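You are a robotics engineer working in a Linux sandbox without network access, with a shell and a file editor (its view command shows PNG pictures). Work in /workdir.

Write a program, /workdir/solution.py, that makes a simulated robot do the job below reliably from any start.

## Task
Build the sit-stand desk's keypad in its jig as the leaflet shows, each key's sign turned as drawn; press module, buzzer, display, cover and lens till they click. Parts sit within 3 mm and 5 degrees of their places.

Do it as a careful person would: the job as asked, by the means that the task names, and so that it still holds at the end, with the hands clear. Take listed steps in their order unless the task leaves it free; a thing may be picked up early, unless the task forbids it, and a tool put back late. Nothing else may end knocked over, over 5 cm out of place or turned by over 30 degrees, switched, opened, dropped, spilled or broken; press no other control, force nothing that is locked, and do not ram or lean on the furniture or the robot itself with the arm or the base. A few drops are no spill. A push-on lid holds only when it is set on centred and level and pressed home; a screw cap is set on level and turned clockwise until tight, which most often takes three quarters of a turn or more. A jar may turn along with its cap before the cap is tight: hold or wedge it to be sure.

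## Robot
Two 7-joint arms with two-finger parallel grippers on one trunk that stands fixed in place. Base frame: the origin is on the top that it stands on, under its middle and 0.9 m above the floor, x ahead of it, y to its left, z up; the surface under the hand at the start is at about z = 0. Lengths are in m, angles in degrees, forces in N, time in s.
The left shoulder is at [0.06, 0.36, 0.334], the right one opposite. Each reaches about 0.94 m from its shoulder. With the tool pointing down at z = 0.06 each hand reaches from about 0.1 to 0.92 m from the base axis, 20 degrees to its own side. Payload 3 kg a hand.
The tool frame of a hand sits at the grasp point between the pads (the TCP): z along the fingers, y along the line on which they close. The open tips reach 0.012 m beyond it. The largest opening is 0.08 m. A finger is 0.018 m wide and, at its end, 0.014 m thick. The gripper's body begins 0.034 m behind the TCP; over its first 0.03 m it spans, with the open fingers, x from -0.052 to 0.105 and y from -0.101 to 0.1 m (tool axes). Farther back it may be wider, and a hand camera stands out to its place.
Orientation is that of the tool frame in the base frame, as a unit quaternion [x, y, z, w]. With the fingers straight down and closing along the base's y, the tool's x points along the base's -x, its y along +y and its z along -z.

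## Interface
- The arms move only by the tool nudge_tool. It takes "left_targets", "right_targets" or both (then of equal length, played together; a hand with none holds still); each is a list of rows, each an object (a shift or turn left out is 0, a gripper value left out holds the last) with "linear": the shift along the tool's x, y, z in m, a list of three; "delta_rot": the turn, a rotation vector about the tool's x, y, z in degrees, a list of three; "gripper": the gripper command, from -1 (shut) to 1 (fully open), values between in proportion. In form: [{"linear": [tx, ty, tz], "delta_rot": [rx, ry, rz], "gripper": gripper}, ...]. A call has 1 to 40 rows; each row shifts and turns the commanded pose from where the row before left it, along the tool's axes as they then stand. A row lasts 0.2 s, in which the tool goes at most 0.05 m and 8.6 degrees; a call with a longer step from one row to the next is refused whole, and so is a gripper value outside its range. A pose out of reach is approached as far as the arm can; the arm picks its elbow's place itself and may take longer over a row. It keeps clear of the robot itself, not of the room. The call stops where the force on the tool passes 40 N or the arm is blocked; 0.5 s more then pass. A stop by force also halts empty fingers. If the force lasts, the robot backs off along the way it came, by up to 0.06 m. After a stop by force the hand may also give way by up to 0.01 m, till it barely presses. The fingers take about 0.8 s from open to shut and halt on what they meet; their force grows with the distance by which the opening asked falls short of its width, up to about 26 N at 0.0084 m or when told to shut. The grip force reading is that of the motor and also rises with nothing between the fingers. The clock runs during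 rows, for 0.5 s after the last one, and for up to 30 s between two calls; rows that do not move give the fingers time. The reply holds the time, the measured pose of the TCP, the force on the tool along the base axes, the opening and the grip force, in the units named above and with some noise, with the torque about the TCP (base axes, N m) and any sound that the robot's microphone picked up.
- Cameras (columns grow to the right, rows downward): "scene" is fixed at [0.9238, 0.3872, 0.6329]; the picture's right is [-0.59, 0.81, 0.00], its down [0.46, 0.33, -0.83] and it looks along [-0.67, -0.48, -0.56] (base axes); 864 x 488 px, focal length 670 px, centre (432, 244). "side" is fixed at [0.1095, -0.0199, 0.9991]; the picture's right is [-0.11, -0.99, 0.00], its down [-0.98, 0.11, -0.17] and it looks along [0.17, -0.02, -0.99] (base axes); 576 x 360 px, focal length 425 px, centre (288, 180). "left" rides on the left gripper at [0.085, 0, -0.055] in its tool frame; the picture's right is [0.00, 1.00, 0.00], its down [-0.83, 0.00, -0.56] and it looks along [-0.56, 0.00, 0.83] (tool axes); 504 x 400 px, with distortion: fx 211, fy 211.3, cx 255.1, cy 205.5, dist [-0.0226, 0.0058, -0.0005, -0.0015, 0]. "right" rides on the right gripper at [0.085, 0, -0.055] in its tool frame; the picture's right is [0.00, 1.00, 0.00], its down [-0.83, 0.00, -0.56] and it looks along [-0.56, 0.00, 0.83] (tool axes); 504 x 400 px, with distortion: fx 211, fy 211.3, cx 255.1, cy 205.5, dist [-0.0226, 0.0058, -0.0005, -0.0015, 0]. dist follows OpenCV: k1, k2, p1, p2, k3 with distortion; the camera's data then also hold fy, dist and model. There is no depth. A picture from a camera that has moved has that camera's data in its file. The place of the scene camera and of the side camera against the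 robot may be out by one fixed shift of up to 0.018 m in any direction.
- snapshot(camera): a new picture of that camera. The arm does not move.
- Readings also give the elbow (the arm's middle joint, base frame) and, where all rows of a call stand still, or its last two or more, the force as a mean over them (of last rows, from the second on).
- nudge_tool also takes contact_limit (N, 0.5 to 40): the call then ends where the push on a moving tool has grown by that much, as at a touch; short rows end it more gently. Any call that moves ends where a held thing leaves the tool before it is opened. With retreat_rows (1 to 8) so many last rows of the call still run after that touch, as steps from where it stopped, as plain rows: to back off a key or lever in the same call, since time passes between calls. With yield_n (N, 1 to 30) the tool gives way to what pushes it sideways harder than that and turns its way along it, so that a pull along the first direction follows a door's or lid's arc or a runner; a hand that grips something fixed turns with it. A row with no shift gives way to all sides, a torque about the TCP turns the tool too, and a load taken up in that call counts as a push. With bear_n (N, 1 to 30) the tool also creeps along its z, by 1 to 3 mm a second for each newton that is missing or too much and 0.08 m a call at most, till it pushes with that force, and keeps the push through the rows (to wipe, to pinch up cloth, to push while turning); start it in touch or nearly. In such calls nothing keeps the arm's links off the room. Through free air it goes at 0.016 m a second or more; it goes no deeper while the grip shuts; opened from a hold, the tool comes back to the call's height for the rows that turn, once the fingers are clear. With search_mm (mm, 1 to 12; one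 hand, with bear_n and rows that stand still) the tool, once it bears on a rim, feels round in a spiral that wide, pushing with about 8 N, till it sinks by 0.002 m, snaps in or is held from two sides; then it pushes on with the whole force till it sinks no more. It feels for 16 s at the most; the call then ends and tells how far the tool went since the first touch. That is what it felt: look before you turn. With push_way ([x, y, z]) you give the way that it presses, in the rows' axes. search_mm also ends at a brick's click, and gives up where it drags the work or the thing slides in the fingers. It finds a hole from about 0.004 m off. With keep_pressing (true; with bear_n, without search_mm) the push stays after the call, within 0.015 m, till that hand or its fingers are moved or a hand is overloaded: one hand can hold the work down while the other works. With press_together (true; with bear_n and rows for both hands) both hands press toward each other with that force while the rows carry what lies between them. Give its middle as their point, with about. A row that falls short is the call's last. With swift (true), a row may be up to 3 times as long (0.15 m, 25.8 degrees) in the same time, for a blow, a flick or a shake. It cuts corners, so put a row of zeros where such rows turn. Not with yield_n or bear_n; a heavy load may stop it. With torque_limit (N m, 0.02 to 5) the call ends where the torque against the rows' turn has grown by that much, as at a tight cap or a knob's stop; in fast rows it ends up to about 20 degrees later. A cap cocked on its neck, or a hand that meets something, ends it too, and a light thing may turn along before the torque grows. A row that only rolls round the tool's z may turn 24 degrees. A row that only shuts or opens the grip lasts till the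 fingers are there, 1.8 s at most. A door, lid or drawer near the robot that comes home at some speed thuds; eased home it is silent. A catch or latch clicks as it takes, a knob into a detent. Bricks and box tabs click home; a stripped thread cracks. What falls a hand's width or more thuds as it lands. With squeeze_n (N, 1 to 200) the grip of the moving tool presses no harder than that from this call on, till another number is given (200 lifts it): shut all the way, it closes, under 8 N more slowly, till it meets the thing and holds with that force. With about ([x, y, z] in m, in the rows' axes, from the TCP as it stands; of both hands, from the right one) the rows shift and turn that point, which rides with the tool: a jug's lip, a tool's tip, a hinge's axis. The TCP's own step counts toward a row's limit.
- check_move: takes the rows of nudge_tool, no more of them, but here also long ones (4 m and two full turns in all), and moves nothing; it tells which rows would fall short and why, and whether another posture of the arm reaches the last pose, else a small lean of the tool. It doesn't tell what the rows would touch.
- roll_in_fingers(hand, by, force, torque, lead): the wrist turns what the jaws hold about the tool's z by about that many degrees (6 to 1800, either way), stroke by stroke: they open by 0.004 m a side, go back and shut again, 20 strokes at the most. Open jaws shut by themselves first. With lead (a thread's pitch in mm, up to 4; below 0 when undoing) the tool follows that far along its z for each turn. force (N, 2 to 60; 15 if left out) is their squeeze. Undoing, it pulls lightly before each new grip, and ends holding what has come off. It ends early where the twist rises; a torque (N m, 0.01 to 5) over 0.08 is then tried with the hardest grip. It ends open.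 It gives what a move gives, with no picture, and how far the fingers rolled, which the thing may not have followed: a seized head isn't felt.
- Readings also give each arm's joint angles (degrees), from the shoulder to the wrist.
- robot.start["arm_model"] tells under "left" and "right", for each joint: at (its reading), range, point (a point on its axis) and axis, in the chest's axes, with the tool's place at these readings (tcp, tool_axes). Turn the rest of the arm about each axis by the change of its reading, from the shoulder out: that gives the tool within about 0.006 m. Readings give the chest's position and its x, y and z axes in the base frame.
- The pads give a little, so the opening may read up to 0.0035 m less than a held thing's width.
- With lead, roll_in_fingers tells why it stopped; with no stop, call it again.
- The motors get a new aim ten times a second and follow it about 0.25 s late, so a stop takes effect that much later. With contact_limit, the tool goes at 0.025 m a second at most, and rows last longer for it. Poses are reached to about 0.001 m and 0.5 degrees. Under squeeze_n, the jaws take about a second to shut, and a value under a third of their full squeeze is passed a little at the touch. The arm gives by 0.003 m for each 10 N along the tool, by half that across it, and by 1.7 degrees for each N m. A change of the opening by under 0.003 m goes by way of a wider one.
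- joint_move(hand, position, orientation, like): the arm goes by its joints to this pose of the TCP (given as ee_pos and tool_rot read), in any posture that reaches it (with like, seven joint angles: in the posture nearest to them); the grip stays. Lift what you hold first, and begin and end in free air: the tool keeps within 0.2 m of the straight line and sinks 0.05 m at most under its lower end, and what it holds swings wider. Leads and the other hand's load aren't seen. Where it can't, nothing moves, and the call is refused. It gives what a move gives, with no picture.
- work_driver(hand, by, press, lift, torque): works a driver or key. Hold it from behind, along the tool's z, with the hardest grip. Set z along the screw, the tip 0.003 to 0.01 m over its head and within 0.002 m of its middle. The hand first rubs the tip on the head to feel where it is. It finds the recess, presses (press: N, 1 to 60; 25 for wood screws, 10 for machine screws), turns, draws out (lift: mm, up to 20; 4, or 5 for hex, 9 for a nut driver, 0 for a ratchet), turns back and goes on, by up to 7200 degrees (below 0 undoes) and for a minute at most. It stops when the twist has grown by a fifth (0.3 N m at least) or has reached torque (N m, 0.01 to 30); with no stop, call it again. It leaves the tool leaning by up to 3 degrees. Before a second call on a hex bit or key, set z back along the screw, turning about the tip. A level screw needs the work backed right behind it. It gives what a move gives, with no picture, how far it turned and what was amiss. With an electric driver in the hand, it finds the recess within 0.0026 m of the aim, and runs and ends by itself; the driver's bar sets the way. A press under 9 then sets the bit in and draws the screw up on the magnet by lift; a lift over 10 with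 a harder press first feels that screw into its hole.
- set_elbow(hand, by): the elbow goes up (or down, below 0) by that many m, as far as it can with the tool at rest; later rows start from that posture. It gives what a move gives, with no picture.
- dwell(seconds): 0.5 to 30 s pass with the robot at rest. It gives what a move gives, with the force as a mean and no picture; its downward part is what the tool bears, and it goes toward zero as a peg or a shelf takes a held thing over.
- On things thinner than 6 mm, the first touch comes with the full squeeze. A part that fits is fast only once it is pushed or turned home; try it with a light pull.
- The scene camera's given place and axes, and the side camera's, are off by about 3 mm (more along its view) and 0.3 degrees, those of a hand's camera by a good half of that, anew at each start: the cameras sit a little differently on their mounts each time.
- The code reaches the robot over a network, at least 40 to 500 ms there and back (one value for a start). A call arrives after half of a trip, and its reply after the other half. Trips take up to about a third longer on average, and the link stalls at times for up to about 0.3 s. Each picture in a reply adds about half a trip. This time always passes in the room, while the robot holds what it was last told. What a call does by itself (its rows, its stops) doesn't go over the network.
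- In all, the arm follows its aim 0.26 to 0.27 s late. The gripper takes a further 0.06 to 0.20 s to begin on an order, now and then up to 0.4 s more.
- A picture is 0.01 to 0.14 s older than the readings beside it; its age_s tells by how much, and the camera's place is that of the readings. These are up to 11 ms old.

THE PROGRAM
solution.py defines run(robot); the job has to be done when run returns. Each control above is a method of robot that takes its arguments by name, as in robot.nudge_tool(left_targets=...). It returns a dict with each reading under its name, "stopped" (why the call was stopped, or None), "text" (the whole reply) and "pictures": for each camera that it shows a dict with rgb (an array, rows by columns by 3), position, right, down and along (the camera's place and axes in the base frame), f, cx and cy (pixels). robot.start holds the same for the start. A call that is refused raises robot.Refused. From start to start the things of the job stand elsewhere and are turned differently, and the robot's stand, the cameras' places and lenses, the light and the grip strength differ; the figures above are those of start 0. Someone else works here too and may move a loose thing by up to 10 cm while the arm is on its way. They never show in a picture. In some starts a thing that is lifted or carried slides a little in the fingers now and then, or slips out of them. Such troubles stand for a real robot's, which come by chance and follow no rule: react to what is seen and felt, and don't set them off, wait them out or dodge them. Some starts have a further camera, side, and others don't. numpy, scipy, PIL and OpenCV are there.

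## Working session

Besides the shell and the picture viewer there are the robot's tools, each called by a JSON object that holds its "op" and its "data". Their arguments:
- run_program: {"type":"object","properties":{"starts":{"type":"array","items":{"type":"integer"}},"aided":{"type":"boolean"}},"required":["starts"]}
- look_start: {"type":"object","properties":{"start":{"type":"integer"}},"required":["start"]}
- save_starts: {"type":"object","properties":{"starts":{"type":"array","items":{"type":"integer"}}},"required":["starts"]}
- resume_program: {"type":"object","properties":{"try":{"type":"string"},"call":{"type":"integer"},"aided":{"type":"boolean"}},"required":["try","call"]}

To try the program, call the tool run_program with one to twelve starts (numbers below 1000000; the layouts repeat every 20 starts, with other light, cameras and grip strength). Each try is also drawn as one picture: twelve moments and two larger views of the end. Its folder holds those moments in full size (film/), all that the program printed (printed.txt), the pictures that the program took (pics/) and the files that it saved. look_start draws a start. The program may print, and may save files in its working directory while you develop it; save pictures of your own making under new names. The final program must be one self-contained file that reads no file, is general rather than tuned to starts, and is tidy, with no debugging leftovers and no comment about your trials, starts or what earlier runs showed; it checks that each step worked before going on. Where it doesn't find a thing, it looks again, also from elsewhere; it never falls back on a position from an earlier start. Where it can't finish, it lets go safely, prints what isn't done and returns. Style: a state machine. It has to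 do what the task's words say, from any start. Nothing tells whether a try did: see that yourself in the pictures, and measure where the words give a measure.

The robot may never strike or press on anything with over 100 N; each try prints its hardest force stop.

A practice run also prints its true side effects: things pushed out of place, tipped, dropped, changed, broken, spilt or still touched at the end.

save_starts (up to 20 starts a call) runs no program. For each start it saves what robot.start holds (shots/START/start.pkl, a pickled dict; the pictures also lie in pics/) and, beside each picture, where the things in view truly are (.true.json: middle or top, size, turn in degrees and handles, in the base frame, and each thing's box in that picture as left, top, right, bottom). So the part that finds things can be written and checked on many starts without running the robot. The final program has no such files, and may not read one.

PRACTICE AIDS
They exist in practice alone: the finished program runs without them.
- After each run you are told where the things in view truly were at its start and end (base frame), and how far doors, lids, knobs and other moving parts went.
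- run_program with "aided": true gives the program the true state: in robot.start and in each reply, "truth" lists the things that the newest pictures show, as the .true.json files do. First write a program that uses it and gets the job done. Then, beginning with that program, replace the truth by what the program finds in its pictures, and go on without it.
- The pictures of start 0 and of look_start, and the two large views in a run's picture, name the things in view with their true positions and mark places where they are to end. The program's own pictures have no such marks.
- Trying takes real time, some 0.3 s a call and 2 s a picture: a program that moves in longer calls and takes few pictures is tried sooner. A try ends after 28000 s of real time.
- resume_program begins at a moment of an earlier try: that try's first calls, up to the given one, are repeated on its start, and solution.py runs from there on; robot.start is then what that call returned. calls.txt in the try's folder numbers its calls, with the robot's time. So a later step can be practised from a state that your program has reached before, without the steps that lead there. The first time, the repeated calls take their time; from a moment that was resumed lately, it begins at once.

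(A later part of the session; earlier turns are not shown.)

```bash
cd /workdir; cat src/a_geometry.py src/b_shapes.py
```

```text
import itertools
import re
from collections import Counter
from dataclasses import dataclass, field
from enum import Enum, auto
from functools import cache, cached_property

import cv2
import numpy as np
from scipy.optimize import differential_evolution
from scipy.spatial.transform import Rotation

MM = 0.001
X, Y, Z = np.eye(3)


# ---------------------------------------------------------------- geometry

def unit(v):
    return v / (np.linalg.norm(v, axis=-1, keepdims=True) + 1e-12)


def turn(axis, degrees=1.0):
    """Rotation matrix about an axis; with one argument, from a rotation vector in degrees."""
    return Rotation.from_rotvec(np.asarray(axis, float) * degrees, degrees=True).as_matrix()


def turn_of(rotation):
    return Rotation.from_matrix(rotation).as_rotvec(degrees=True)


def wrap(degrees, period=360.0):
    return (degrees + period / 2) % period - period / 2


def angle_between(a, b):
    return float(np.degrees(np.arccos(np.clip(unit(a) @ unit(b), -1, 1))))


def swing(a, b):
    """Rotation vector (degrees) of the shortest turn from direction a to direction b."""
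    return unit(np.cross(a, b)) * angle_between(a, b)


def make_pose(position=(0, 0, 0), rotation=None):
    pose = np.eye(4)
    pose[:3, 3] = position
    if rotation is not None:
        pose[:3, :3] = rotation
    return pose


def flat_pose(position, yaw):
    return make_pose(position, turn(Z, yaw))


def inverse(pose):
    return make_pose(-pose[:3, :3].T @ pose[:3, 3], pose[:3, :3].T)


def apply(pose, points):
    return np.asarray(points) @ pose[:3, :3].T + pose[:3, 3]


def shifted(pose, shift):
    return make_pose(pose[:3, 3] + shift, pose[:3, :3])


def yaw_of(pose):
    return float(np.degrees(np.arctan2(pose[1, 0] - pose[0, 1], pose[0, 0] + pose[1, 1])))


def tilt_of(pose):
    return angle_between(pose[:3, 2], Z)


def gap_between(a, b):
    """Distance and angle between two poses."""
    return (float(np.linalg.norm(a[:3, 3] - b[:3, 3])),
            float(np.linalg.norm(turn_of(a[:3, :3].T @ b[:3, :3]))))


@dataclass
class Block:
    """A solid box, or a cylinder along its z."""
    pose: np.ndarray
    half: np.ndarray
    round: bool = False

    @staticmethod
    def of(x, y, z, round=False):
        """From three (low, high) ranges in mm."""
        ranges = np.sort(np.array([x, y, z], float)) * MM
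        return Block(make_pose(ranges.mean(1)), np.ptp(ranges, axis=1) / 2, round)

    def at(self, pose, grow=0.0):
        return Block(pose @ self.pose, self.half + grow, self.round)

    @cached_property
    def bounds(self):
        reach = np.abs(self.pose[:3, :3]) @ self.half
        return self.pose[:3, 3] - reach, self.pose[:3, 3] + reach

    def distance(self, points):
        """Distance from the surface, below zero inside."""
        local = np.abs(apply(inverse(self.pose), points))
        beyond = local - self.half
        if self.round:
            beyond = np.c_[np.hypot(local[:, 0], local[:, 1]) - self.half[0], beyond[:, 2]]
        return np.linalg.norm(np.maximum(beyond, 0), axis=1) + np.minimum(beyond.max(1), 0)

    def hides(self, points, eye):
        """Which of the points the block hides from the eye."""
        to_local = inverse(self.pose)
        start = apply(to_local, points)
        way = apply(to_local, eye) - start + 1e-12
        a, b = (-self.half - start) / way, (self.half - start) / way
        enter, leave = np.minimum(a, b).max(1), np.maximum(a, b).min(1)
        if self.round:
            length = (way[:, :2] ** 2).sum(1)
            nearest = -(start[:, :2] * way[:, :2]).sum(1) / length
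            miss = ((start[:, :2] + nearest[:, None] * way[:, :2]) ** 2).sum(1)
            chord = np.sqrt(np.maximum(self.half[0] ** 2 - miss, 0) / length)
            enter, leave = np.maximum(enter, nearest - chord), np.minimum(leave, nearest + chord)
        return np.maximum(enter, 0) < np.minimum(leave, 1)

    def skin(self, spacing):
        """Points spread over the surface."""
        ticks = [np.linspace(-1, 1, 2 * int(np.ceil(h / spacing)) + 1) for h in self.half]
        grid = np.stack(np.meshgrid(*ticks), -1).reshape(-1, 3)
        grid = grid[(np.abs(grid) > 1 - 1e-9).any(1)]
        if self.round:
            grid[:, :2] = unit(grid[:, :2]) * np.abs(grid[:, :2]).max(1, keepdims=True)
        return apply(self.pose, grid * self.half)


# ---------------------------------------------------------------- the parts and the leaflet's steps

class Shape:
    """A rigid thing as a camera sees it: points along its edges, and the solids that hide them.

    Measures are given in mm. An edge point shows when either of its two normals faces the camera.
    """

    def __init__(self, spacing):
        self.spacing = spacing
        self.edges = np.zeros((0, 4, 3))
        self.blocks = []

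    def add(self, points, tangents, first, second):
        rows = np.stack(np.broadcast_arrays(np.asarray(points) * MM, tangents, first, second), 1)
        self.edges = np.concatenate([self.edges, rows])
        return self

    def line(self, a, b, first=Z, second=Z):
        a, b = np.array(a, float), np.array(b, float)
        count = max(1, int(np.linalg.norm(b - a) / self.spacing))
        along = (np.arange(count)[:, None] + 1) / (count + 1)
        return self.add(a + (b - a) * along, unit(b - a), first, second)

    def polygon(self, corners, z):
        for a, b in zip(corners, corners[1:] + corners[:1]):
            self.line((*a, z), (*b, z))
        return self

    def rect(self, x, y, length, width, z, face=Z, wall=0):
        """A level rectangle. It shows with its face, or with its wall (1 outer, -1 inner)."""
        centre, half = np.array([x, y, z], float), np.array([length, width, 0]) / 2
        for out, along in ((X, Y), (Y, X), (-X, Y), (-Y, X)):
            middle = centre + out * half
            self.line(middle - along * half, middle + along * half, face, wall * out)
        return self

    def circle(self, x, y, radius, z, face=Z, wall=0):
        angles = np.linspace(0, 2 * np.pi, max(10, int(6.3 * radius / self.spacing)), endpoint=False)
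        out = np.c_[np.cos(angles), np.sin(angles), 0 * angles]
        return self.add([x, y, z] + radius * out, np.cross(Z, out), face, wall * out)

    def solid(self, length, width, low, high, round=False, at=(0, 0)):
        self.blocks.append(Block.of((at[0] - length / 2, at[0] + length / 2),
                                    (at[1] - width / 2, at[1] + width / 2), (low, high), round))
        return self

    def box(self, length, width, low, high, foot=True):
        self.rect(0, 0, length, width, high, Z, 1).solid(length, width, low, high)
        if foot:
            self.rect(0, 0, length, width, low, -Z, 1)
        if high - low > 3:
            for i, j in itertools.product((-1, 1), repeat=2):
                corner = (i * length / 2, j * width / 2)
                self.line((*corner, low), (*corner, high), i * X, j * Y)
        return self

    def drum(self, radius, low, high, foot=True):
        self.circle(0, 0, radius, high, Z, 1).solid(2 * radius, 2 * radius, low, high, round=True)
        return self.circle(0, 0, radius, low, -Z, 1) if foot else self

    @cached_property
    def skin(self):
        return np.concatenate([block.skin(max(2 * MM, block.half.max() / 8)) for block in self.blocks])

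    @cached_property
    def centre(self):
        return (self.skin.min(0) + self.skin.max(0)) / 2

    @cached_property
    def size(self):
        return np.ptp(self.skin, axis=0)

    def blocks_at(self, pose, grow=0.0):
        return [block.at(pose, grow) for block in self.blocks]

    def turned(self, pose, rotation):
        """The pose after a turn about the shape's centre, given in the shape's own axes."""
        return pose @ make_pose(self.centre - rotation @ self.centre, rotation)

    def resting(self, place, rotation, level):
        """The pose in which the shape rests on a level, with its centre over a place."""
        position = np.r_[place[:2], 0] - rotation @ self.centre
        position[2] = level - (self.skin @ rotation[2]).min()
        return make_pose(position, rotation)

    def seen_from(self, eye):
        """The edge points that show from an eye in the shape's own frame, and their tangents."""
        to_eye = unit(eye - self.edges[:, 0])
        facing = np.einsum('nij,nj->ni', self.edges[:, 2:], to_eye).max(1) > 0.15
        points, tangents = self.edges[facing, 0], self.edges[facing, 1]
        for block in self.blocks:
            way, radius = eye - block.pose[:3, 3], block.half[0]
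            if block.round and block.half[2] > 2 * MM and np.hypot(*way[:2]) > 0.4 * np.linalg.norm(way):
                angles = np.arctan2(way[1], way[0]) + np.array([-1, 1]) * np.arccos(radius / np.hypot(*way[:2]))
                sides = [[radius * np.cos(a), radius * np.sin(a), z * block.half[2]]
                         for a in angles for z in np.linspace(-0.7, 0.7, 5)]
                points = np.r_[points, apply(block.pose, sides)]
                tangents = np.r_[tangents, np.tile(Z, (len(sides), 1))]
        shown = np.ones(len(points), bool)
        for block in self.blocks:
            shown &= ~block.at(np.eye(4), -0.3 * MM).hides(points, eye)
        return points[shown], tangents[shown]


# Places on the keypad in mm: x runs from the display's end to the keys' end, y to the rear.
KEYS_X = (-22, 12, 46, 80)
PINS = ((-5, 18.5), (63, -18.5))
DISPLAY_AT, MODULE_AT, BUZZER_AT, FRAME_AT = (-68, 10.4), (-89, -14.4), (-57, -14.4), (29, 0)
NEITHER = np.zeros(3)


def jig_shape():
    """The wooden jig with the keypad's shell in it; its origin is level with the wood's top."""
    shape = Shape(5).solid(227.2, 75.2, -7, 0).rect(0, 0, 211.2, 59.2, 0)
    shape.rect(0, 0, 227.2, 75.2, 0, NEITHER, -1).rect(0, 0, 227.2, 75.2, 0, NEITHER, 1)
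    for pin in PINS:
        shape.solid(4, 4, 0, 8, round=True, at=pin)
    return shape


def board_shape():
    shape = Shape(2.5).solid(202, 50, 0, 1.6).rect(0, 0, 201.6, 49.8, 1.6, NEITHER, -1)
    for x in KEYS_X:
        shape.circle(x, 0, 10.56, 3.7, NEITHER, -1).circle(x, 0, 8.44, 3.7, NEITHER, 1).circle(x, 0, 6.1, 1.9)
    shape.circle(*BUZZER_AT, 8.0, 3.7, NEITHER, -1).circle(*BUZZER_AT, 6.3, 3.7, NEITHER, 1)
    for x, y in PINS:
        shape.circle(x, y, 2.6, 1.6)
    return shape


def frame_shape():
    shape = Shape(3).box(134.8, 46, 0, 10.5)
    for z, face in ((10.5, Z), (0, -Z)):
        for x in KEYS_X:
            shape.rect(x - FRAME_AT[0], 0, 26.75, 26.75, z, face)
        for x, y in PINS:
            shape.circle(x - FRAME_AT[0], y, 2.5, z, face)
    return shape


def cover_shape():
    shape = Shape(3).box(209.7, 58, 0, 13.7).rect(*DISPLAY_AT, 43.8, 22.2, 13.7)
    for x in KEYS_X:
        shape.rect(x, 0, 23.7, 23.7, 13.7)
    return shape


def key_shape(sign, head=None):
    shape = Shape(1.6).box(21.6, 21.6, 4.1, 15.6, foot=False).box(26.1, 26.1, 0, 4.1)
    shape.rect(0, 0, 18, 18, 0, -Z).polygon(sign, 15.6)
    return shape.circle(*head, 15.6) if head else shape


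@dataclass(eq=False)
class Kind:
    """A kind of part. The fingers hold it by the first solid of its shape."""
    name: str
    shape: Shape
    colour: tuple           # logarithms of red / green, blue / green and brightness, against the table
    tips: float = 0         # mm from the part's bottom up to the fingertips
    period: int = 360       # degrees after which it is the same again; 0 if it is round

    @property
    def body(self):
        return self.shape.blocks[0]

    @cached_property
    def sides(self):
        """Points over the faces that the pads may touch."""
        return self.body.skin(max(0.8 * MM, self.body.half.max() / 25))

    @property
    def small(self):
        return self.shape.size[0] < 0.06


GREY = (-0.09, 0.14)
MAT_COLOUR = (-0.31, 0.38, -0.5)
JIG = Kind('jig', jig_shape(), (*GREY, -0.95))
BOARD = Kind('circuit board', board_shape(), (-0.65, -0.38, -0.75), tips=-1)
MODULE = Kind('radio module', Shape(1.2).box(17.8, 11.8, 0, 8.4).rect(0, 0, 11.9, 9, 9.5).solid(12, 9, 8, 9.5),
              (-0.5, 0.7, -0.6), tips=3.5, period=180)
BUZZER = Kind('buzzer', Shape(1.0).drum(5.7, 0, 9.4).circle(0, 0, 1.2, 9.4), (-0.03, 0.04, -1.3),
              tips=3.5, period=0)
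DISPLAY = Kind('display', Shape(2).box(45.8, 23.9, 0, 10).rect(0, 0, 43.5, 21.6, 10), (-0.04, 0.02, -1.0),
               tips=3.5, period=180)
DOME = Kind('key dome', Shape(1.0).drum(7.9, 0, 7.2).drum(5.4, 7.2, 9.6, foot=False), (0.31, -0.28, -0.1),
            tips=3, period=0)
FRAME = Kind('key frame', frame_shape(), (-0.03, 0.03, 0.15), tips=3.5, period=180)
ARROW = Kind('arrow key', key_shape([(0, 6.6), (7.2, -5.6), (-7.2, -5.6)]), (*GREY, -0.55), tips=8)
SIT = Kind('sit key', key_shape([(-3.6, 2.7), (-0.9, 2.7), (-0.9, -1.7), (4.6, -1.9), (4.8, -8.7), (2.1, -8.7),
                                 (2.1, -4.5), (-3.4, -4.3)], (-2, 6, 2.6)), (-0.6, 0.72, -0.7), tips=8)
STAND = Kind('stand key', key_shape([(-2.9, 3.9), (2.9, 3.9), (2.8, -9.3), (-2.8, -9.3)], (0, 6.9, 2.55)),
             (-0.88, -0.47, -0.8), tips=8)
COVER = Kind('cover', cover_shape(), (*GREY, -0.85), tips=5)
LENS = Kind('lens', Shape(2).box(49.4, 26.6, 2.9, 4.9).solid(43, 21, 0, 2.9), (0.74, -0.04, -1.3),
            tips=1.8, period=180)


@dataclass(eq=False)
class Step:
    """One part's place on the keypad, in mm from the middle of the board's underside."""
    kind: Kind
    at: tuple
    seat: float             # height of the part's bottom when it is home
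    entry: float            # how far above that it first meets its guides
    guide: Kind             # the part that it is lined up with
    yaw: float = 0
    clicks: bool = False
    floor: float = 0        # height, over the seat, of what lies under the fingertips
    play: float = 2         # how far it may sit off its place as the guide gives it

    @property
    def pose(self):
        return flat_pose(np.array([*self.at, self.seat]) * MM, self.yaw)


STEPS = [
    Step(BOARD, (0, 0), 0, 12, JIG, floor=1.3, play=3),
    Step(MODULE, MODULE_AT, 1.6, 3, BOARD, clicks=True),
    Step(BUZZER, BUZZER_AT, 1.6, 3, BOARD, clicks=True),
    Step(DISPLAY, DISPLAY_AT, 1.6, 3, BOARD, clicks=True),
    *[Step(DOME, (x, 0), 1.6, 3, BOARD) for x in KEYS_X],
    Step(FRAME, FRAME_AT, 1.6, 11, BOARD),
    Step(ARROW, (KEYS_X[0], 0), 7.1, 5, FRAME),
    Step(ARROW, (KEYS_X[1], 0), 7.1, 5, FRAME, yaw=180),
    Step(SIT, (KEYS_X[2], 0), 7.1, 5, FRAME),
    Step(STAND, (KEYS_X[3], 0), 7.1, 5, FRAME),
    Step(COVER, (0, 0), 1.6, 10, FRAME, clicks=True),
    Step(LENS, DISPLAY_AT, 12.4, 3, COVER, clicks=True, floor=2.9),
]

# Heights as the arms read them.
TABLE_TOP, MAT_TOP, JIG_TOP, BOARD_SEAT = 0.5 * MM, 9.0 * MM, 16.0 * MM, 15.2 * MM

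# The board and the lens are laid out on two risers each.
RISER = 8 * MM
RISERS = {kind: [Block.of((x - 4, x + 4), (-half, half), (-8, 0)) for x in (-apart, apart)]
          for kind, apart, half in ((BOARD, 57, 30), (LENS, 13, 17))}

# A bar between two key holes: its place along the part, and its width.
BARS = {COVER: (-5 * MM, 10.3 * MM), FRAME: (0, 7.25 * MM)}
```

```bash
cd /workdir; cat src/c_vision.py src/f_arm.py
```

```text
# ---------------------------------------------------------------- pictures and edge fitting

CAMERA = make_pose((0.085, 0, -0.055), turn(Y, -34.25) @ turn(Z, 90))
FULL_OPENING = 0.08
TIP = 12 * MM


def finger_blocks(opening):
    """The two fingers in the tool frame."""
    inner = opening / MM / 2
    return [Block.of((-wide, wide), (side * (inner + near), side * (inner + far)), span)
            for wide, near, far, span in ((9, 0, 14, (-7, 12)), (10, 6, 21, (-18, -3)), (11, 8, 28, (-34, -18)))
            for side in (-1, 1)]


@dataclass
class Mount:
    """What is known of one hand camera's errors."""
    error: np.ndarray = field(default_factory=lambda: np.zeros(7))      # shift, turn and scale in its own frame
    offsets: list = field(default_factory=list)                         # its stated places against the tool's
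    white: np.ndarray = field(default_factory=lambda: np.ones(3))       # the table's colour in its pictures
    contrast: float = 48.0      # the steepness of its clearest edges, which is less if it is dim or blurred

    def balance(self, views):
        pixels = np.concatenate([view.rgb[:250:5, ::5].reshape(-1, 3) for view in views])
        by_blue = pixels[np.argsort(pixels[:, 2] / (pixels[:, 0] + 1))]
        self.white = np.median(by_blue[len(pixels) // 12:len(pixels) // 3], axis=0)
        self.contrast = np.percentile([np.linalg.norm(slopes_of(view.rgb[:250]), axis=2) for view in views], 99)


def slopes_of(image):
    """The slope at each spot as a complex number."""
    return cv2.Sobel(image, -1, 1, 0, scale=1 / 8) + 1j * cv2.Sobel(image, -1, 0, 1, scale=1 / 8)


def likeness(rgb, colour):
    """From 0 to 1: how much white-balanced pixels look like a colour, in shade or with some gloss."""
    rgb = np.maximum(rgb, 0) + 0.02
    hue = np.stack([np.log(rgb[..., 0] / rgb[..., 1]), np.log(rgb[..., 2] / rgb[..., 1])], -1)
    strength = np.hypot(*colour[:2])
    along = np.array(colour[:2]) / strength
    return np.exp(-((hue @ along - strength) / (0.08 + 0.35 * strength)) ** 2
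                  - ((hue @ [-along[1], along[0]]) / (0.07 + 0.15 * strength)) ** 2
                  - ((np.log(rgb.mean(-1)) - colour[2]) / 0.8) ** 2)


def grain_of(rgb, faint):
    """Each spot's edge direction as a doubled angle, with a strength that levels off at 1."""
    doubled = (slopes_of(np.log(np.maximum(rgb, 0) + 0.1).astype(np.float32)) ** 2).sum(-1)
    doubled /= np.abs(doubled) + faint ** 2
    return np.stack([doubled.real, doubled.imag], -1)


class View:
    """One picture of a hand camera, with the pose of the tool that carried it."""

    def __init__(self, picture, tool, opening, mount):
        self.rgb = cv2.GaussianBlur(np.asarray(picture['rgb'], np.float32), (0, 0), 0.5)
        axes = Rotation.from_matrix(np.c_[picture['right'], picture['down'], picture['along']])
        self.stated = make_pose(picture['position'], axes.as_matrix())
        self.focal = np.array([picture['f'], picture.get('fy', picture['f'])])
        self.centre = np.array([picture['cx'], picture['cy']])
        self.distortion = np.array(picture.get('dist', np.zeros(5)), float)
        self.mount = mount
        mount.offsets.append(self.stated[:3, 3] - (tool @ CAMERA)[:3, 3])
        self.remount()
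        self.open = np.zeros(self.rgb.shape[:2], np.uint8)
        self.open[4:-4, 4:-4] = 1
        for block in [*finger_blocks(opening), Block.of((-24, 22), (-102, 102), (-60, -34))]:
            outline = self.project(block.at(self.tool, 1.0 * MM).skin(0.03))
            cv2.fillConvexPoly(self.open, cv2.convexHull(outline.round().astype(np.int32)), 0)

    def remount(self):
        """Takes over what the mount knows by now."""
        error, nominal = self.mount.error, shifted(self.stated, -np.median(self.mount.offsets, axis=0))
        self.tool = nominal @ inverse(CAMERA)
        self.camera = nominal @ make_pose(error[:3], turn(error[3:6]))
        self.eye = self.camera[:3, 3]
        self.zoom = 1 + error[6]

    @cached_property
    def grain(self):
        return grain_of(self.rgb / self.mount.white, 0.12)

    def project(self, points):
        local = (np.asarray(points) - self.eye) @ self.camera[:3, :3]
        depth = np.maximum(local[..., 2], 1e-3)
        x, y = np.clip(local[..., 0] / depth, -3, 3), np.clip(local[..., 1] / depth, -3, 3)
        k1, k2, p1, p2, k3 = self.distortion
        r2 = np.minimum(x * x + y * y, 3)
        radial = 1 + r2 * (k1 + r2 * (k2 + r2 * k3))
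        bent = np.stack([x * radial + 2 * p1 * x * y + p2 * (r2 + 2 * x * x),
                         y * radial + p1 * (r2 + 2 * y * y) + 2 * p2 * x * y], -1)
        return bent * self.focal * self.zoom + self.centre

    def rays(self, pixels):
        plain = (np.asarray(pixels, float).reshape(-1, 1, 2) - self.centre) / (self.focal * self.zoom)
        ideal = cv2.undistortPoints(plain, np.eye(3), self.distortion)[:, 0]
        return unit(np.c_[ideal, np.ones(len(ideal))] @ self.camera[:3, :3].T)

    def sample(self, pixels):
        pixels = np.asarray(pixels, np.float32)
        return cv2.remap(self.rgb, pixels[..., 0], pixels[..., 1], cv2.INTER_CUBIC, None, cv2.BORDER_REPLICATE)

    def colours(self, points):
        pixels = self.project(points if points.ndim == 3 else points[None])
        return self.sample(pixels).reshape(points.shape) / self.mount.white

    def shows(self, points, blocks=()):
        pixels = np.clip(self.project(points).round().astype(int), 0, np.array(self.open.shape[::-1]) - 1)
        shown = self.open[pixels[..., 1], pixels[..., 0]] > 0
        for block in blocks:
            shown &= ~block.hides(points, self.eye)
        return shown

    def outline(self, shape, pose, blocks):
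        """A shape's edge points that show in the picture, their pixels and the way the edges run there."""
        points, tangents = shape.seen_from(apply(inverse(pose), self.eye))
        shown = self.shows(apply(pose, points), blocks)
        pixels = self.project(apply(pose, points[shown]))
        return points[shown], pixels, unit(self.project(apply(pose, (points + 1e-4 * tangents)[shown])) - pixels)

    def find_edges(self, pixels, along, reach):
        """Looks across each model edge: where the picture's edge lies, its normal and its strength."""
        normals = np.c_[-along[:, 1], along[:, 0]]
        steps = np.arange(-reach - 1, reach + 1.01, 0.25)
        across = pixels[:, None] + normals[:, None] * steps[:, None]
        profile = sum(self.sample(across + k * along[:, None]) for k in (-1, 0, 1)) / 3
        slope = np.linalg.norm(profile[:, 4:] - profile[:, :-4], axis=2)
        before, middle, after = slope[:, :-2], slope[:, 1:-1], slope[:, 2:]
        steps = steps[3:-3]
        peaks = np.where((middle > before) & (middle >= after), middle, 0)
        best = np.arange(len(pixels)), (np.sqrt(peaks) * np.exp(-(steps / reach) ** 2)).argmax(1)
        bend = np.minimum(before[best] - 2 * middle[best] + after[best], -1e-6)
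        offsets = steps[best[1]] + 0.25 * np.clip(0.5 * (before[best] - after[best]) / bend, -1, 1)
        return pixels + normals * offsets[:, None], normals, peaks[best] / self.mount.contrast


@dataclass
class Fit:
    pose: np.ndarray
    score: float
    count: int

    @property
    def evidence(self):
        """Grows with each edge point that is found and falls with each one that is missing."""
        return self.count * (self.score - 0.3)


def slide(shape, start, views, reach, blocks=(), axes=(X, Y)):
    """Tries all shifts along two axes up to a reach, for where the pictures' edges run most like the shape's."""
    centre = apply(start, shape.centre)
    step = min(np.linalg.norm(view.eye - centre) / view.focal[0] for view in views)
    ticks = np.linspace(-reach, reach, 2 * int(reach / step) + 1)
    shifts = np.stack(np.meshgrid(ticks, ticks), -1).reshape(-1, 2) @ axes
    total, count = np.zeros(len(shifts)), 0
    for view in views:
        _, pixels, along = view.outline(shape, start, blocks)
        if len(pixels):
            moved = pixels + (view.project(centre + shifts) - view.project(centre))[:, None]
            doubled = -(along @ [1, 1j]) ** 2
            grain = cv2.remap(view.grain, moved.astype(np.float32), None, cv2.INTER_LINEAR)
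            total += grain.reshape(len(shifts), -1) @ np.c_[doubled.real, doubled.imag].ravel()
            count += len(pixels)
    return Fit(shifted(start, shifts[total.argmax()]), total.max() / max(count, 1), count)


def fit_shape(shape, start, views, freedom, reaches=(5, 3, 2, 1.5), blocks=(), axes=np.eye(3), mount=None):
    """Moves a shape until its edges lie on the pictures' edges.

    freedom holds how far it may plausibly be from start: three shifts (mm) and three turns
    (degrees) along axes. If mount is given, the camera's mount is fitted too.
    The score is the share of the edge points that found a clear edge right under them;
    it is less if those of one direction found none.
    """
    scale = np.r_[np.array(freedom[:3]) * MM, freedom[3:]]
    if mount is not None:
        scale = np.r_[scale, [3 * MM] * 3, [0.3] * 3, 0.002]
        first_error = mount.error
    pivot = apply(start, shape.centre)

    def pose_for(state):
        change = state * scale
        if mount is not None:
            mount.error = first_error + change[6:]
            for view in views:
                view.remount()
        rotation = turn(axes @ change[3:6])
        return make_pose(pivot - rotation @ pivot + axes @ change[:3], rotation) @ start

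    def misses(state):
        pose = pose_for(state)
        return np.concatenate([((view.project(apply(pose, points)) - found) * normals).sum(1)
                               for view, points, found, normals in matches])

    state = np.zeros(len(scale))
    for reach in reaches:
        pose, matches, strengths = pose_for(state), [], []
        for view in views:
            points, pixels, along = view.outline(shape, pose, blocks)
            if len(points):
                found, normals, strength = view.find_edges(pixels, along, reach)
                matches.append((view, points, found, normals))
                strengths.append(strength)
        if not matches:
            return Fit(pose, 0.0, 0)
        trust = np.clip((np.concatenate(strengths) - 0.04) / 0.17, 0, 1)
        miss = misses(state)
        slopes = np.stack([(misses(state + step) - miss) / 1e-3 for step in 1e-3 * np.eye(len(state))], 1)
        change = np.zeros(len(state))
        for width in (reach / 2, reach / 3, reach / 4, reach / 4):
            weights = trust / (1 + ((miss + slopes @ change) / width) ** 2) / (2 * width) ** 2
            weighted = slopes.T * weights
            change = -np.linalg.solve(weighted @ slopes + np.eye(len(state)), weighted @ miss + state)
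        state = state + change
    found = trust * np.exp(-(misses(state) / 0.8) ** 2)
    ways = (np.concatenate([match[3] for match in matches]) @ [[1, 0.7, 0, -0.7], [0, 0.7, 1, 0.7]]) ** 4
    weakest = ((found @ ways + 1) / (ways.sum(0) + 1)).min()
    return Fit(pose_for(state), float(min(found.mean(), weakest + 0.25)), len(found))


# ---------------------------------------------------------------- arms

DOWN = np.diag([-1.0, 1.0, -1.0])
GIVE = 0.3 * MM         # of the arm, along the tool, for each newton
WRIST_BACK, WRIST_ASIDE = 0.21, 0.088       # where the wrist lies from the TCP
FOLDED, STRETCHED = 0.215, 0.8              # how near to the shoulder and how far from it the wrist gets
ROOMY = 0.35                                # how far from the base the wrist turns freely
EASY_POSTURE = [0, -10, 0, 140, 0, 50, 0]


class Trouble(Exception):
    """A step did not go as planned; the job takes it up again."""


def tool_pose(position, yaw, pitch=0.0):
    """The tool pointing down; a pitch above zero lifts the camera's side."""
    return make_pose(position, turn(Z, yaw) @ turn(Y, pitch) @ DOWN)


def looking_at(point, yaw, pitch, distance):
    """The tool pose from which the hand's camera looks straight at a point."""
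    tool = tool_pose(NEITHER, yaw, pitch)
    return shifted(tool, point - apply(tool @ CAMERA, distance * Z))


def backed_off(tool, distance):
    return shifted(tool, -distance * tool[:3, 2])


class Arm:
    """One arm: keeps track of its commanded pose and turns poses into rows."""

    def __init__(self, robot, side, sounds):
        self.robot, self.side, self.sounds = robot, side, sounds
        self.sign = 1 if side == 'left' else -1
        start = robot.start
        self.shoulder = np.array(start['chest position']) + start['arm_model'][side]['point'][0]
        self.bases = self.shoulder[:2] * [[1, 1], [1, -1]]
        self.posts = [posts_round(base) for base in self.bases]
        self.rest = tool_pose((0.3, 0.62 * self.sign, 0.2), 0)
        self.stood_back = 0     # degrees by which the idle arm is turned backward from its rest
        self.mount = Mount()
        self.read(start)
        self.aim, self.width = self.pose, self.opening

    def read(self, reply):
        self.stopped = reply.get('stopped') or ''
        self.pose = make_pose(reply[self.side + '_ee_pos'],
                              Rotation.from_quat(reply[self.side + '_tool_rot']).as_matrix())
        self.opening = reply[self.side + '_opening']
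        self.force = np.array(reply[self.side + '_force'])
        self.joints = reply[self.side + '_joint angles']
        self.sounds += re.findall('snap|click|pop', str(reply.get('heard')))

    @property
    def resting(self):
        return self.stood_back > 0 or gap_between(self.pose, self.rest)[0] < 0.03

    @property
    def holds(self):
        """Whether the fingers still stand as far apart as the thing that they took is wide."""
        return self.opening > self.width - 4 * MM

    @property
    def wound_up(self):
        """Whether the upper arm or the forearm is rolled so far round that little is in reach."""
        return max(abs(self.joints[2]), abs(self.joints[4])) > 110

    def wrist(self, pose):
        """A pose as yaw, lean and twist; the yaw is counted the way that the wrist can get there."""
        lean = swing(-Z, pose[:3, 2])
        yaw = yaw_of(make_pose(rotation=turn(-lean) @ pose[:3, :3] @ DOWN))
        reach = pose[:3, 3] - self.shoulder
        middle = np.degrees(np.arctan2(reach[1], reach[0])) - 45 * self.sign
        return middle + wrap(yaw - middle), lean, abs(wrap(yaw - middle))

    def effort(self, pose):
        """How awkward it is for the arm to work at a pose and to rise from it; beyond 10 it is not worth trying."""
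        reach = apply(pose, -WRIST_BACK * Z) - self.shoulder
        risen = reach + Z * np.clip(-reach[2], 0, 0.05)

        def passes(post):
            along = np.clip((post - self.bases[0]) @ reach[:2] / (reach[:2] @ reach[:2]), 0, 1)
            return np.linalg.norm(self.bases[0] + along * reach[:2] - post)

        fold = (risen @ risen + WRIST_ASIDE ** 2 - FOLDED ** 2) / (
            2 * WRIST_ASIDE * np.sqrt(risen @ risen - (risen @ pose[:3, 2]) ** 2 + 1e-9))
        if fold < 0.5 or np.linalg.norm(reach) > STRETCHED or passes(MAST[1].pose[:2, 3]) < 0.1:
            return np.inf
        tightness = (max(0, 1.1 - fold) / 0.18, max(0, 0.195 - passes(self.bases[1])) / 0.018)
        return (np.square(tightness).sum() + (self.wrist(pose)[2] / 150) ** 4
                + ((np.linalg.norm(reach[:2]) - 0.44) / 0.3) ** 2)

    def crowding(self, pose, opening):
        """A cost like the effort, for a hand that comes near the base of either arm."""
        nearest = np.linalg.norm(self.bases - pose[:2, 3], axis=1).argmin()
        if np.linalg.norm(pose[:2, 3] - self.bases[nearest]) > 0.26:
            return 0.0
        balls = hand_balls(round(opening / MM))
        room = min((post.distance(apply(pose, balls[:, :3])) - balls[:, 3]).min() for post in self.posts[nearest])
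        return (max(0, 4 * MM - room) / (1.5 * MM)) ** 2

    def strain(self, pose, opening):
        return self.effort(pose) + self.crowding(pose, opening)

    def roomy(self, pose):
        """The pose, moved so far from the arm's own base that the hand is free to rise and to turn."""
        away = (apply(pose, -WRIST_BACK * Z) - self.shoulder) * [1, 1, 0]
        return shifted(pose, unit(away) * max(0, ROOMY - np.linalg.norm(away)))

    def course(self, start, goal):
        """Points from start to goal: a straight line, bent where it comes near the arm's own base."""
        points = np.linspace(start, goal, 41) - self.shoulder
        radii = np.hypot(points[:, 0], points[:, 1])
        points[:, :2] *= np.maximum(1, min(ROOMY, radii[0], radii[-1]) / radii)[:, None]
        return points + self.shoulder

    def path(self, start, goals, step, turn_step=7.5):
        poses = []
        for goal in goals:
            (yaw0, lean0, _), (yaw1, lean1, _) = self.wrist(start), self.wrist(goal)
            distance, angle = gap_between(start, goal)
            if angle < 30 and distance < 0.1:
                yaw1 = yaw0 + wrap(yaw1 - yaw0)
            course = self.course(start[:3, 3], goal[:3, 3])
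            length = 40 * np.linalg.norm(np.diff(course, axis=0), axis=1).max()
            sweep = abs(yaw1 - yaw0) + np.linalg.norm(lean1 - lean0)
            count = max(1, int(np.ceil(max(length / step, sweep / turn_step) - 1e-6)))
            for t in np.arange(1, count + 1) / count:
                rotation = turn(lean0 + t * (lean1 - lean0)) @ turn(Z, yaw0 + t * (yaw1 - yaw0)) @ DOWN
                poses.append(make_pose([np.interp(40 * t, np.arange(41), c) for c in course.T], rotation))
            start = goal
        return poses

    @staticmethod
    def rows(start, poses):
        steps = [inverse(a) @ b for a, b in zip([start] + poses, poses)]
        return [{'linear': s[:3, 3].tolist(), 'delta_rot': turn_of(s[:3, :3]).tolist()} for s in steps]

    def send(self, rows, end, **options):
        """Runs rows that should end at a pose. Tells whether they did."""
        reply = self.robot.nudge_tool(**{self.side + '_targets': rows}, **options)
        self.read(reply)
        distance, angle = gap_between(self.pose, end)
        self.aim = end if not self.stopped and distance < 3 * MM and angle < 1 else self.pose
        return not self.stopped and distance < 12 * MM and angle < 4

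    def move(self, *goals, step=0.04, **options):
        poses = self.path(self.aim, goals, step)
        for first in range(0, len(poses), 40):
            piece = poses[first:first + 40]
            if not self.send(self.rows(self.aim, piece), piece[-1], **options):
                return False
        return True

    def can_reach(self, *goals):
        paths = (self.path(self.aim, goals, 0.04 * scale, 7.5 * scale) for scale in (1, 2, 4, 8))
        rows = self.rows(self.aim, next(poses for poses in paths if len(poses) <= 40))
        try:
            reply = self.robot.check_move(**{self.side + '_targets': rows})
        except self.robot.Refused:
            return False
        return 'short' not in reply['text']

    def move_by_joints(self, goal):
        """Goes to a pose in free air, into an easy posture."""
        orientation = Rotation.from_matrix(goal[:3, :3]).as_quat().tolist()
        try:
            self.read(self.robot.set_elbow(hand=self.side, by=0.3))
            self.read(self.robot.joint_move(hand=self.side, position=goal[:3, 3].tolist(),
                                            orientation=orientation, like=EASY_POSTURE))
        except self.robot.Refused as refusal:
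            print(f'The {self.side} arm keeps its posture: {refusal}')
        self.aim = self.pose

    def stand_back(self, angle):
        """Turns the idle arm about its base, which takes its shoulder out of the other arm's way."""
        base = make_pose(self.shoulder)
        if angle != self.stood_back:
            self.move(*[base @ flat_pose(NEITHER, part * self.sign) @ inverse(base) @ self.rest
                        for part in np.linspace(self.stood_back, angle, 5)[1:]])
        self.stood_back = angle

    def settle(self, goal, gains=(0.7, 0.45, 0.3)):
        """Brings the tool onto a goal close by. It lands with some scatter, so the corrections fade."""
        for gain in gains:
            miss = goal[:3, 3] - self.pose[:3, 3]
            twist = turn_of(goal[:3, :3] @ self.pose[:3, :3].T)
            self.move(make_pose(self.aim[:3, 3] + gain * miss, turn(gain * twist) @ self.aim[:3, :3]))

    def feel(self, shift, limit=3, step=2 * MM):
        """Shifts the tool slowly. Tells whether it got there without a touch."""
        return self.move(shifted(self.aim, shift), step=step, contact_limit=limit)

    def bear(self, force, shifts=(NEITHER,) * 8, **options):
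        """Pushes along the fingers with a force while the tool shifts, then eases off where it has got to."""
        self.send([{'linear': (shift @ self.aim[:3, :3]).tolist()} for shift in shifts], self.aim,
                  bear_n=force, **options)
        if not self.stopped:
            push = max(0.0, -self.force @ self.pose[:3, 2])
            self.send([{'linear': [0, 0, -GIVE * push]}], self.pose)

    def wiggle(self, centre, radius):
        """Bears lightly on the work and circles round a place, so that a part on a rim drops in."""
        circle = [centre + radius * turn(Z, angle) @ X for angle in range(0, 361, 30)]
        self.bear(3, np.diff([self.pose[:3, 3], *[centre] * 3, *circle, *[centre] * 3], axis=0) * [1, 1, 0])

    def set_width(self, width):
        self.width = float(np.clip(width, 0, FULL_OPENING))
        self.send([{'gripper': 2 * self.width / FULL_OPENING - 1}, {}, {}], self.aim)

    def open_to(self, width, leeway=3 * MM):
        """Sets the empty fingers to a width, unless they are about there."""
        if max(abs(self.width - width), abs(self.opening - width)) > leeway:
            self.set_width(width)
            if abs(self.opening - width) > 3 * MM:
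                raise Trouble('the fingers are blocked')

    def grip(self):
        """Closes the fingers gently on a thing, and then with the full squeeze."""
        self.send([{'gripper': -1}], self.aim, squeeze_n=6)
        self.send([{'gripper': -1}, {}], self.aim, squeeze_n=200)
        self.width = self.opening

    def look(self):
        picture = self.robot.snapshot(camera=self.side)['pictures'][self.side]
        return View(picture, self.pose, self.width, self.mount)
```

```bash
cd /workdir; cat dev/inject.py; cat dev/lg.sh; python3 dev/summ.py 040; dev/lg.sh 040 107 15 70 220
```

```text
# ================= development only: lets parts fall on purpose, to practise the recovery
_CHANCE = {0: .45, 1: .2, 2: .2, 3: .25, 4: .1, 5: .15, 6: .15, 7: .15, 8: .6, 9: .2, 10: .2, 11: .2, 12: .2, 13: .7, 14: .5}
_carry = Job.carry
def _dropping_carry(self):
    arm, step = self.arm, self.step
    if not hasattr(self, 'rng'):
        self.rng = np.random.default_rng(int(abs(arm.robot.start['right_ee_pos'][0] * 1e4 + arm.robot.start['left_ee_pos'][1] * 1e7)))
        self.drops = {i for i, p in _CHANCE.items() if self.rng.random() < p}
    i = STEPS.index(step)
    if i in self.drops:
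        self.drops.discard(i)
        hover = shifted(self.tool_goal(), Z * (step.entry + 18) * MM)
        route = next((r for r in itertools.islice(self.planner.routes(arm, hover, arm.width, self.held, self.grip), 4) if arm.can_reach(*r)), None)
        poses = arm.path(arm.aim, route, 0.04) if route else []
        if 2 < len(poses) < 38:
            k = int(np.clip(len(poses) * self.rng.uniform(0.35, 1.2), 3, len(poses)))
            rows = arm.rows(arm.aim, poses[:k]); rows[k - 2]['gripper'] = min(1, 2 * (arm.width + 0.008) / FULL_OPENING - 1)
            arm.send(rows, poses[k - 1]); arm.send([{'gripper': -1}, {}], arm.aim)
            log('   INJECT', k, len(poses), [(t['name'], t['centre'], t['yaw'], t['tilt']) for t in REC.truth if t['name'].split()[-1][:3] == step.kind.name.split()[-1][:3] and np.linalg.norm(np.array(t['centre'][:2]) - arm.pose[:2, 3]) < 0.1])
            raise Trouble('DROP')
    return _carry(self)
Job.carry = _dropping_carry
#!/bin/bash
# usage: lg.sh run start from to
sed -n $3,$4p /workdir/runs/$1_start$2/log.txt | grep -v 'check\]' | grep -v -E "^   (feel|settle|guide|inhand)|^CHOOSE" | sed -E 's/ cpu=[0-9]+//; s/([0-9])\.[0-9][0-9] /\1 /g; s/ \(the readings.*//' | cut -c1-${5:-170}
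== 040_start100 real s 1181 cpu s 233 calls 543
  survey 128, board/r 494 [L21 INSPE5 SEARC8 RECOV1 LAY_D2 L45:stopped in row 5 (right hand): the held thing le; L99:The circuit board is not to be found.; L101:circuit board, radio module, buzzer, display, ke]
== 040_start101 real s 1589 cpu s 83 calls 838
  survey 129, board/r 76 w2, module/r 31, buzzer/r 30, display/r 33, dome/r 32, dome/r 34, dome/r 32, dome/r 36, frame/r 78 [L216 INSPE2 CARRY2 RECOV1 SEARC1 L243:DROP], arrow/r 40 w1, arrow/l 66 w1, sit/l 48 w2, stand/l 41 w1, cover/l 77 [L387 INSPE2 CARRY2 RECOV1 SEARC1 L412:DROP], lens/l 104 [L451 INSPE3 CARRY2 RECOV1 SEARC1 LAY_D1 L466:DROP], survey 0 [L513  L515:The keypad is built.]
== 040_start102 real s 869 cpu s 115 calls 324
  survey 158, board/r 314 [L23 INSPE8 RECOV5 SEARC5 LAY_D1 L38:DROP; L76:the fingers did not close on it; L89:the fingers did not close on it; L103:the fingers did not close on it; L120:the fingers did not close on it]
== 040_start103 real s 2044 cpu s 135 calls 1078
  survey 126, board/l 324 [L21 INSPE7 CARRY2 RECOV6 SEARC4 LAY_D8 L36:DROP; L79:stopped in row 5 (right hand): the force on the ; L83:stopped in row 4 (right hand): the force on the ; L87:stopped in row 4 (right hand): the force on the ; L91:stopped in row 4 (right hand): the force on the ], module/r 42, buzzer/r 30, display/r 33, dome/r 31, dome/l 41, dome/r 71 [L270 INSPE2 CARRY2 RECOV1 SEARC1 L285:DROP], dome/r 97 [L316 INSPE3 LAY_D1 CARRY2 RECOV1 SEARC1 L346:DROP], frame/r 42 [L373 INSPE2], arrow/r 42 w1, arrow/l 58 w1, sit/l 39 w1, stand/r 50 w1, cover/r 94 [L511 INSPE2 CARRY2 RECOV1 SEARC1 unw; L541:DROP], lens/r 31, survey 0 [L603  L605:The keypad is built.]
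== 040_start104 real s 2197 cpu s 111 calls 989
  survey 158, board/r 72, module/r 44, buzzer/l 221 c11 [L70 INSPE6 LAY_D2 SEARC3], display/l 134 [L157 INSPE3 LAY_D1 CARRY2 RECOV1 SEARC1 L188:DROP], dome/r 69 w1, dome/r 42, dome/r 44, dome/l 106 [L294 INSPE2 LAY_D1 SEARC1], frame/l 56 w1, arrow/l 48 w1, arrow/l 54 w1, sit/l 43, stand/l 48 w1, cover/l 158 [L477 INSPE3 CARRY2 RECOV1 SEARC1 LAY_D1 L502:DROP], lens/l 56 [L557 PRESS1], survey 0 [L587  L589:The keypad is built.]
== 040_start105 real s 1476 cpu s 303 calls 863
  survey 119, board/r 748 [L21 INSPE6 RECOV2 SEARC15 L36:DROP; L52:the fingers did not close on it; unw; L82:there is no way to take it; unw]
== 040_start106 real s 2144 cpu s 99 calls 1024
  survey 160, board/r 114 [L21 INSPE2 CARRY2 RECOV1 SEARC1 L36:DROP], module/r 121 [L64 INSPE3 CARRY2 RECOV1 SEARC1 LAY_D1 L79:DROP], buzzer/l 94 [L123 INSPE2 CARRY2 RECOV1 SEARC1 L139:DROP], display/r 102 [L167 INSPE2 CARRY2 RECOV1 SEARC1 L184:DROP], dome/r 46 w1, dome/r 47 w1, dome/r 84 [L264 INSPE2 CARRY2 RECOV1 SEARC1 L279:DROP], dome/l 101 [L308 INSPE2 LAY_D1 SEARC1], frame/l 94 [L349 INSPE2 CARRY2 RECOV1 SEARC1 L375:DROP], arrow/r 61 w1, arrow/l 59 c8, sit/l 46 w1, stand/r 65 w1, cover/r 94 [L520 INSPE2 CARRY2 RECOV1 SEARC1 L545:DROP], lens/r 47, survey 0 [L613  L615:The keypad is built.]
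== 040_start107 real s 1988 cpu s 126 calls 990
  survey 142, board/r 107 [L21 INSPE2 CARRY2 RECOV1 SEARC1 L36:DROP], module/r 910 [L62 INSPE11 CARRY6 INSER6 PRESS11 RECOV5 LAY_D5 SEARC5 unw; L116:it is not home; L174:it is not home; L240:it is not home; L294:it is not home]
== 040_start108 real s 2095 cpu s 118 calls 1121
  survey 138, board/r 68, module/r 36, buzzer/r 91 [L68 INSPE3 CARRY2 RECOV1 SEARC2 L85:DROP], display/r 115 w1 [L124 INSPE3 CARRY2 RECOV1 SEARC1 LAY_D1 L140:DROP], dome/r 38, dome/r 33, dome/l 78 [L234 INSPE3 SEARC1 RECOV1 L252:the fingers did not get all the way down], dome/l 35, frame/l 77 [L301 INSPE2 CARRY2 RECOV1 SEARC1 L326:DROP], arrow/l 39 w1, arrow/r 52 w1, sit/r 46 w1, stand/l 179 w1 c12 [L438 INSPE2 CARRY2 RECOV1 SEARC2 L455:DROP], cover/l 135 w1 [L496 INSPE3 CARRY2 RECOV1 SEARC1 LAY_D1 L521:DROP], lens/l 88 w1 c9 [L577 INSPE2 CARRY2 RECOV1 SEARC1 PRESS1 L592:DROP], survey 0 [L638  L640:The keypad is built.]
== 040_start97 real s 1709 cpu s 345 calls 599
  survey 175, board/r 76, module/r 50, buzzer/l 746 c7 [L66 INSPE22 RECOV12 SEARC6 LAY_D2 L82:DROP; L138:the fingers did not close on it; L142:stopped in row 11 (right hand): the arm was bloc; L158:the fingers did not close on it; L173:the fingers did not close on it]
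== 040_start98 real s 2873 cpu s 191 calls 1415
  survey 149, board/r 91 w1 [L21 INSPE2 SEARC1], module/r 79 [L54 INSPE2 LAY_D1], buzzer/r 36, display/r 43 w1, dome/r 39, dome/r 42, dome/l 60 w1, dome/l 129 w1 [L224 INSPE4 LAY_D1 SEARC1], frame/l 85 [L276 INSPE2 CARRY2 RECOV1 SEARC1 L301:DROP], arrow/l 84 w1 [L338 INSPE2 CARRY2 RECOV1 SEARC1 L353:DROP], arrow/l 488 w1 [L385 INSPE4 LAY_D2 SEARC7], sit/l 45 w1, stand/l 42 w1, cover/l 151 [L519 INSPE3 CARRY2 RECOV1 SEARC1 LAY_D1 L545:DROP], lens/l 155 w1 [L603 INSPE4 CARRY2 RECOV1 SEARC1 LAY_D1 PRESS1 L618:DROP], survey 0 [L677  L679:The keypad is built.]
== 040_start99 real s 1329 cpu s 135 calls 623
  survey 148, board/r 113 w1 [L21 INSPE2 CARRY2 RECOV1 SEARC1 L37:DROP], module/r 40, buzzer/l 49, display/l 137 [L120 INSPE5 CARRY2 RECOV1 SEARC2 L138:DROP], dome/l 39, dome/l 42 w1, dome/l 40, dome/l 49 w1, frame/l 142 [L279 RECOV1 SEARC5 L305:DROP; L312:there is no way to take it; unw; L319:there is no way to take it; unw]
   found key dome 299 326 9 0 0 -0 0.58
   found display 338 378 0 0 -0 15 0.51
   found arrow key 251 -311 0 -0 -0 135 0.65
   found arrow key 215 -261 7 25 0 159 0.60
   found radio module 267 351 8 0 0 151 0.60
   found buzzer 354 293 9 -0 0 0 0.71
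NEXT_STEP #126 t=141.9 right 
   plan right circuit board direct cost 0.8 open 64 grasp 429 185 28 0 0 90.12
INSPECT #128 t=141.9 right circuit board
   measure circuit board 430 185 16 0 0 -90 0 moved 0.3 2
   plan right circuit board direct cost -0.9 open 64 grasp 430 185 27 0 0 89.65
PICK #137 t=182.0 right circuit board
   closed 49.5
CARRY #145 t=193.9 right circuit board
   INJECT 5 8 [('circuit board', [0.358, 0.134, 0.021], -90.0, 0), ('blue assembly board', [0.335, 0.05, 0.008], -90.0, 0)]
PRINT circuit board: DROP
RECOVER #148 t=197.6 right circuit board
SEARCH #151 t=201.8 right circuit board
   found circuit board 358 75 20 0 1 89 0.70
   plan right circuit board direct cost 1.5 open 64 grasp 358 75 31 0 1 89.61
INSPECT #161 t=206.8 right circuit board
   measure circuit board 358 76 19 0 -0 89 0 moved 0.8 2
   plan right circuit board direct cost -0.0 open 64 grasp 358 76 30 0 -0 89.42
PICK #170 t=217.1 right circuit board
   closed 49.8
CARRY #179 t=230.2 right circuit board
INSERT #182 t=236.5 right circuit board
CHECK #189 t=246.0 right circuit board
   placed circuit board -0 0 -0 -1 -0 -0 0 2
NEXT_STEP #194 t=249.1 right circuit board
   [199 set_e] right hand out of reach, approached as far as the arm can: row 1
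   unwound right 249 18 68 25 -0 -89 [-16.0, 41.0, 56.0, 146.0, -115.0, 12.0, -127.0] -> 380 -150 300 -0 -0 0 [15.0, -28.0, 18.0, 151.0, 10.0, 57.0, 25.0]
   plan right radio module direct cost 1.7 open 26 grasp 267 351 24 0 0 151.76
INSPECT #202 t=269.8 right radio module
   measure radio module 267 351 8 -0 -0 150 0 moved 0.3 1
```

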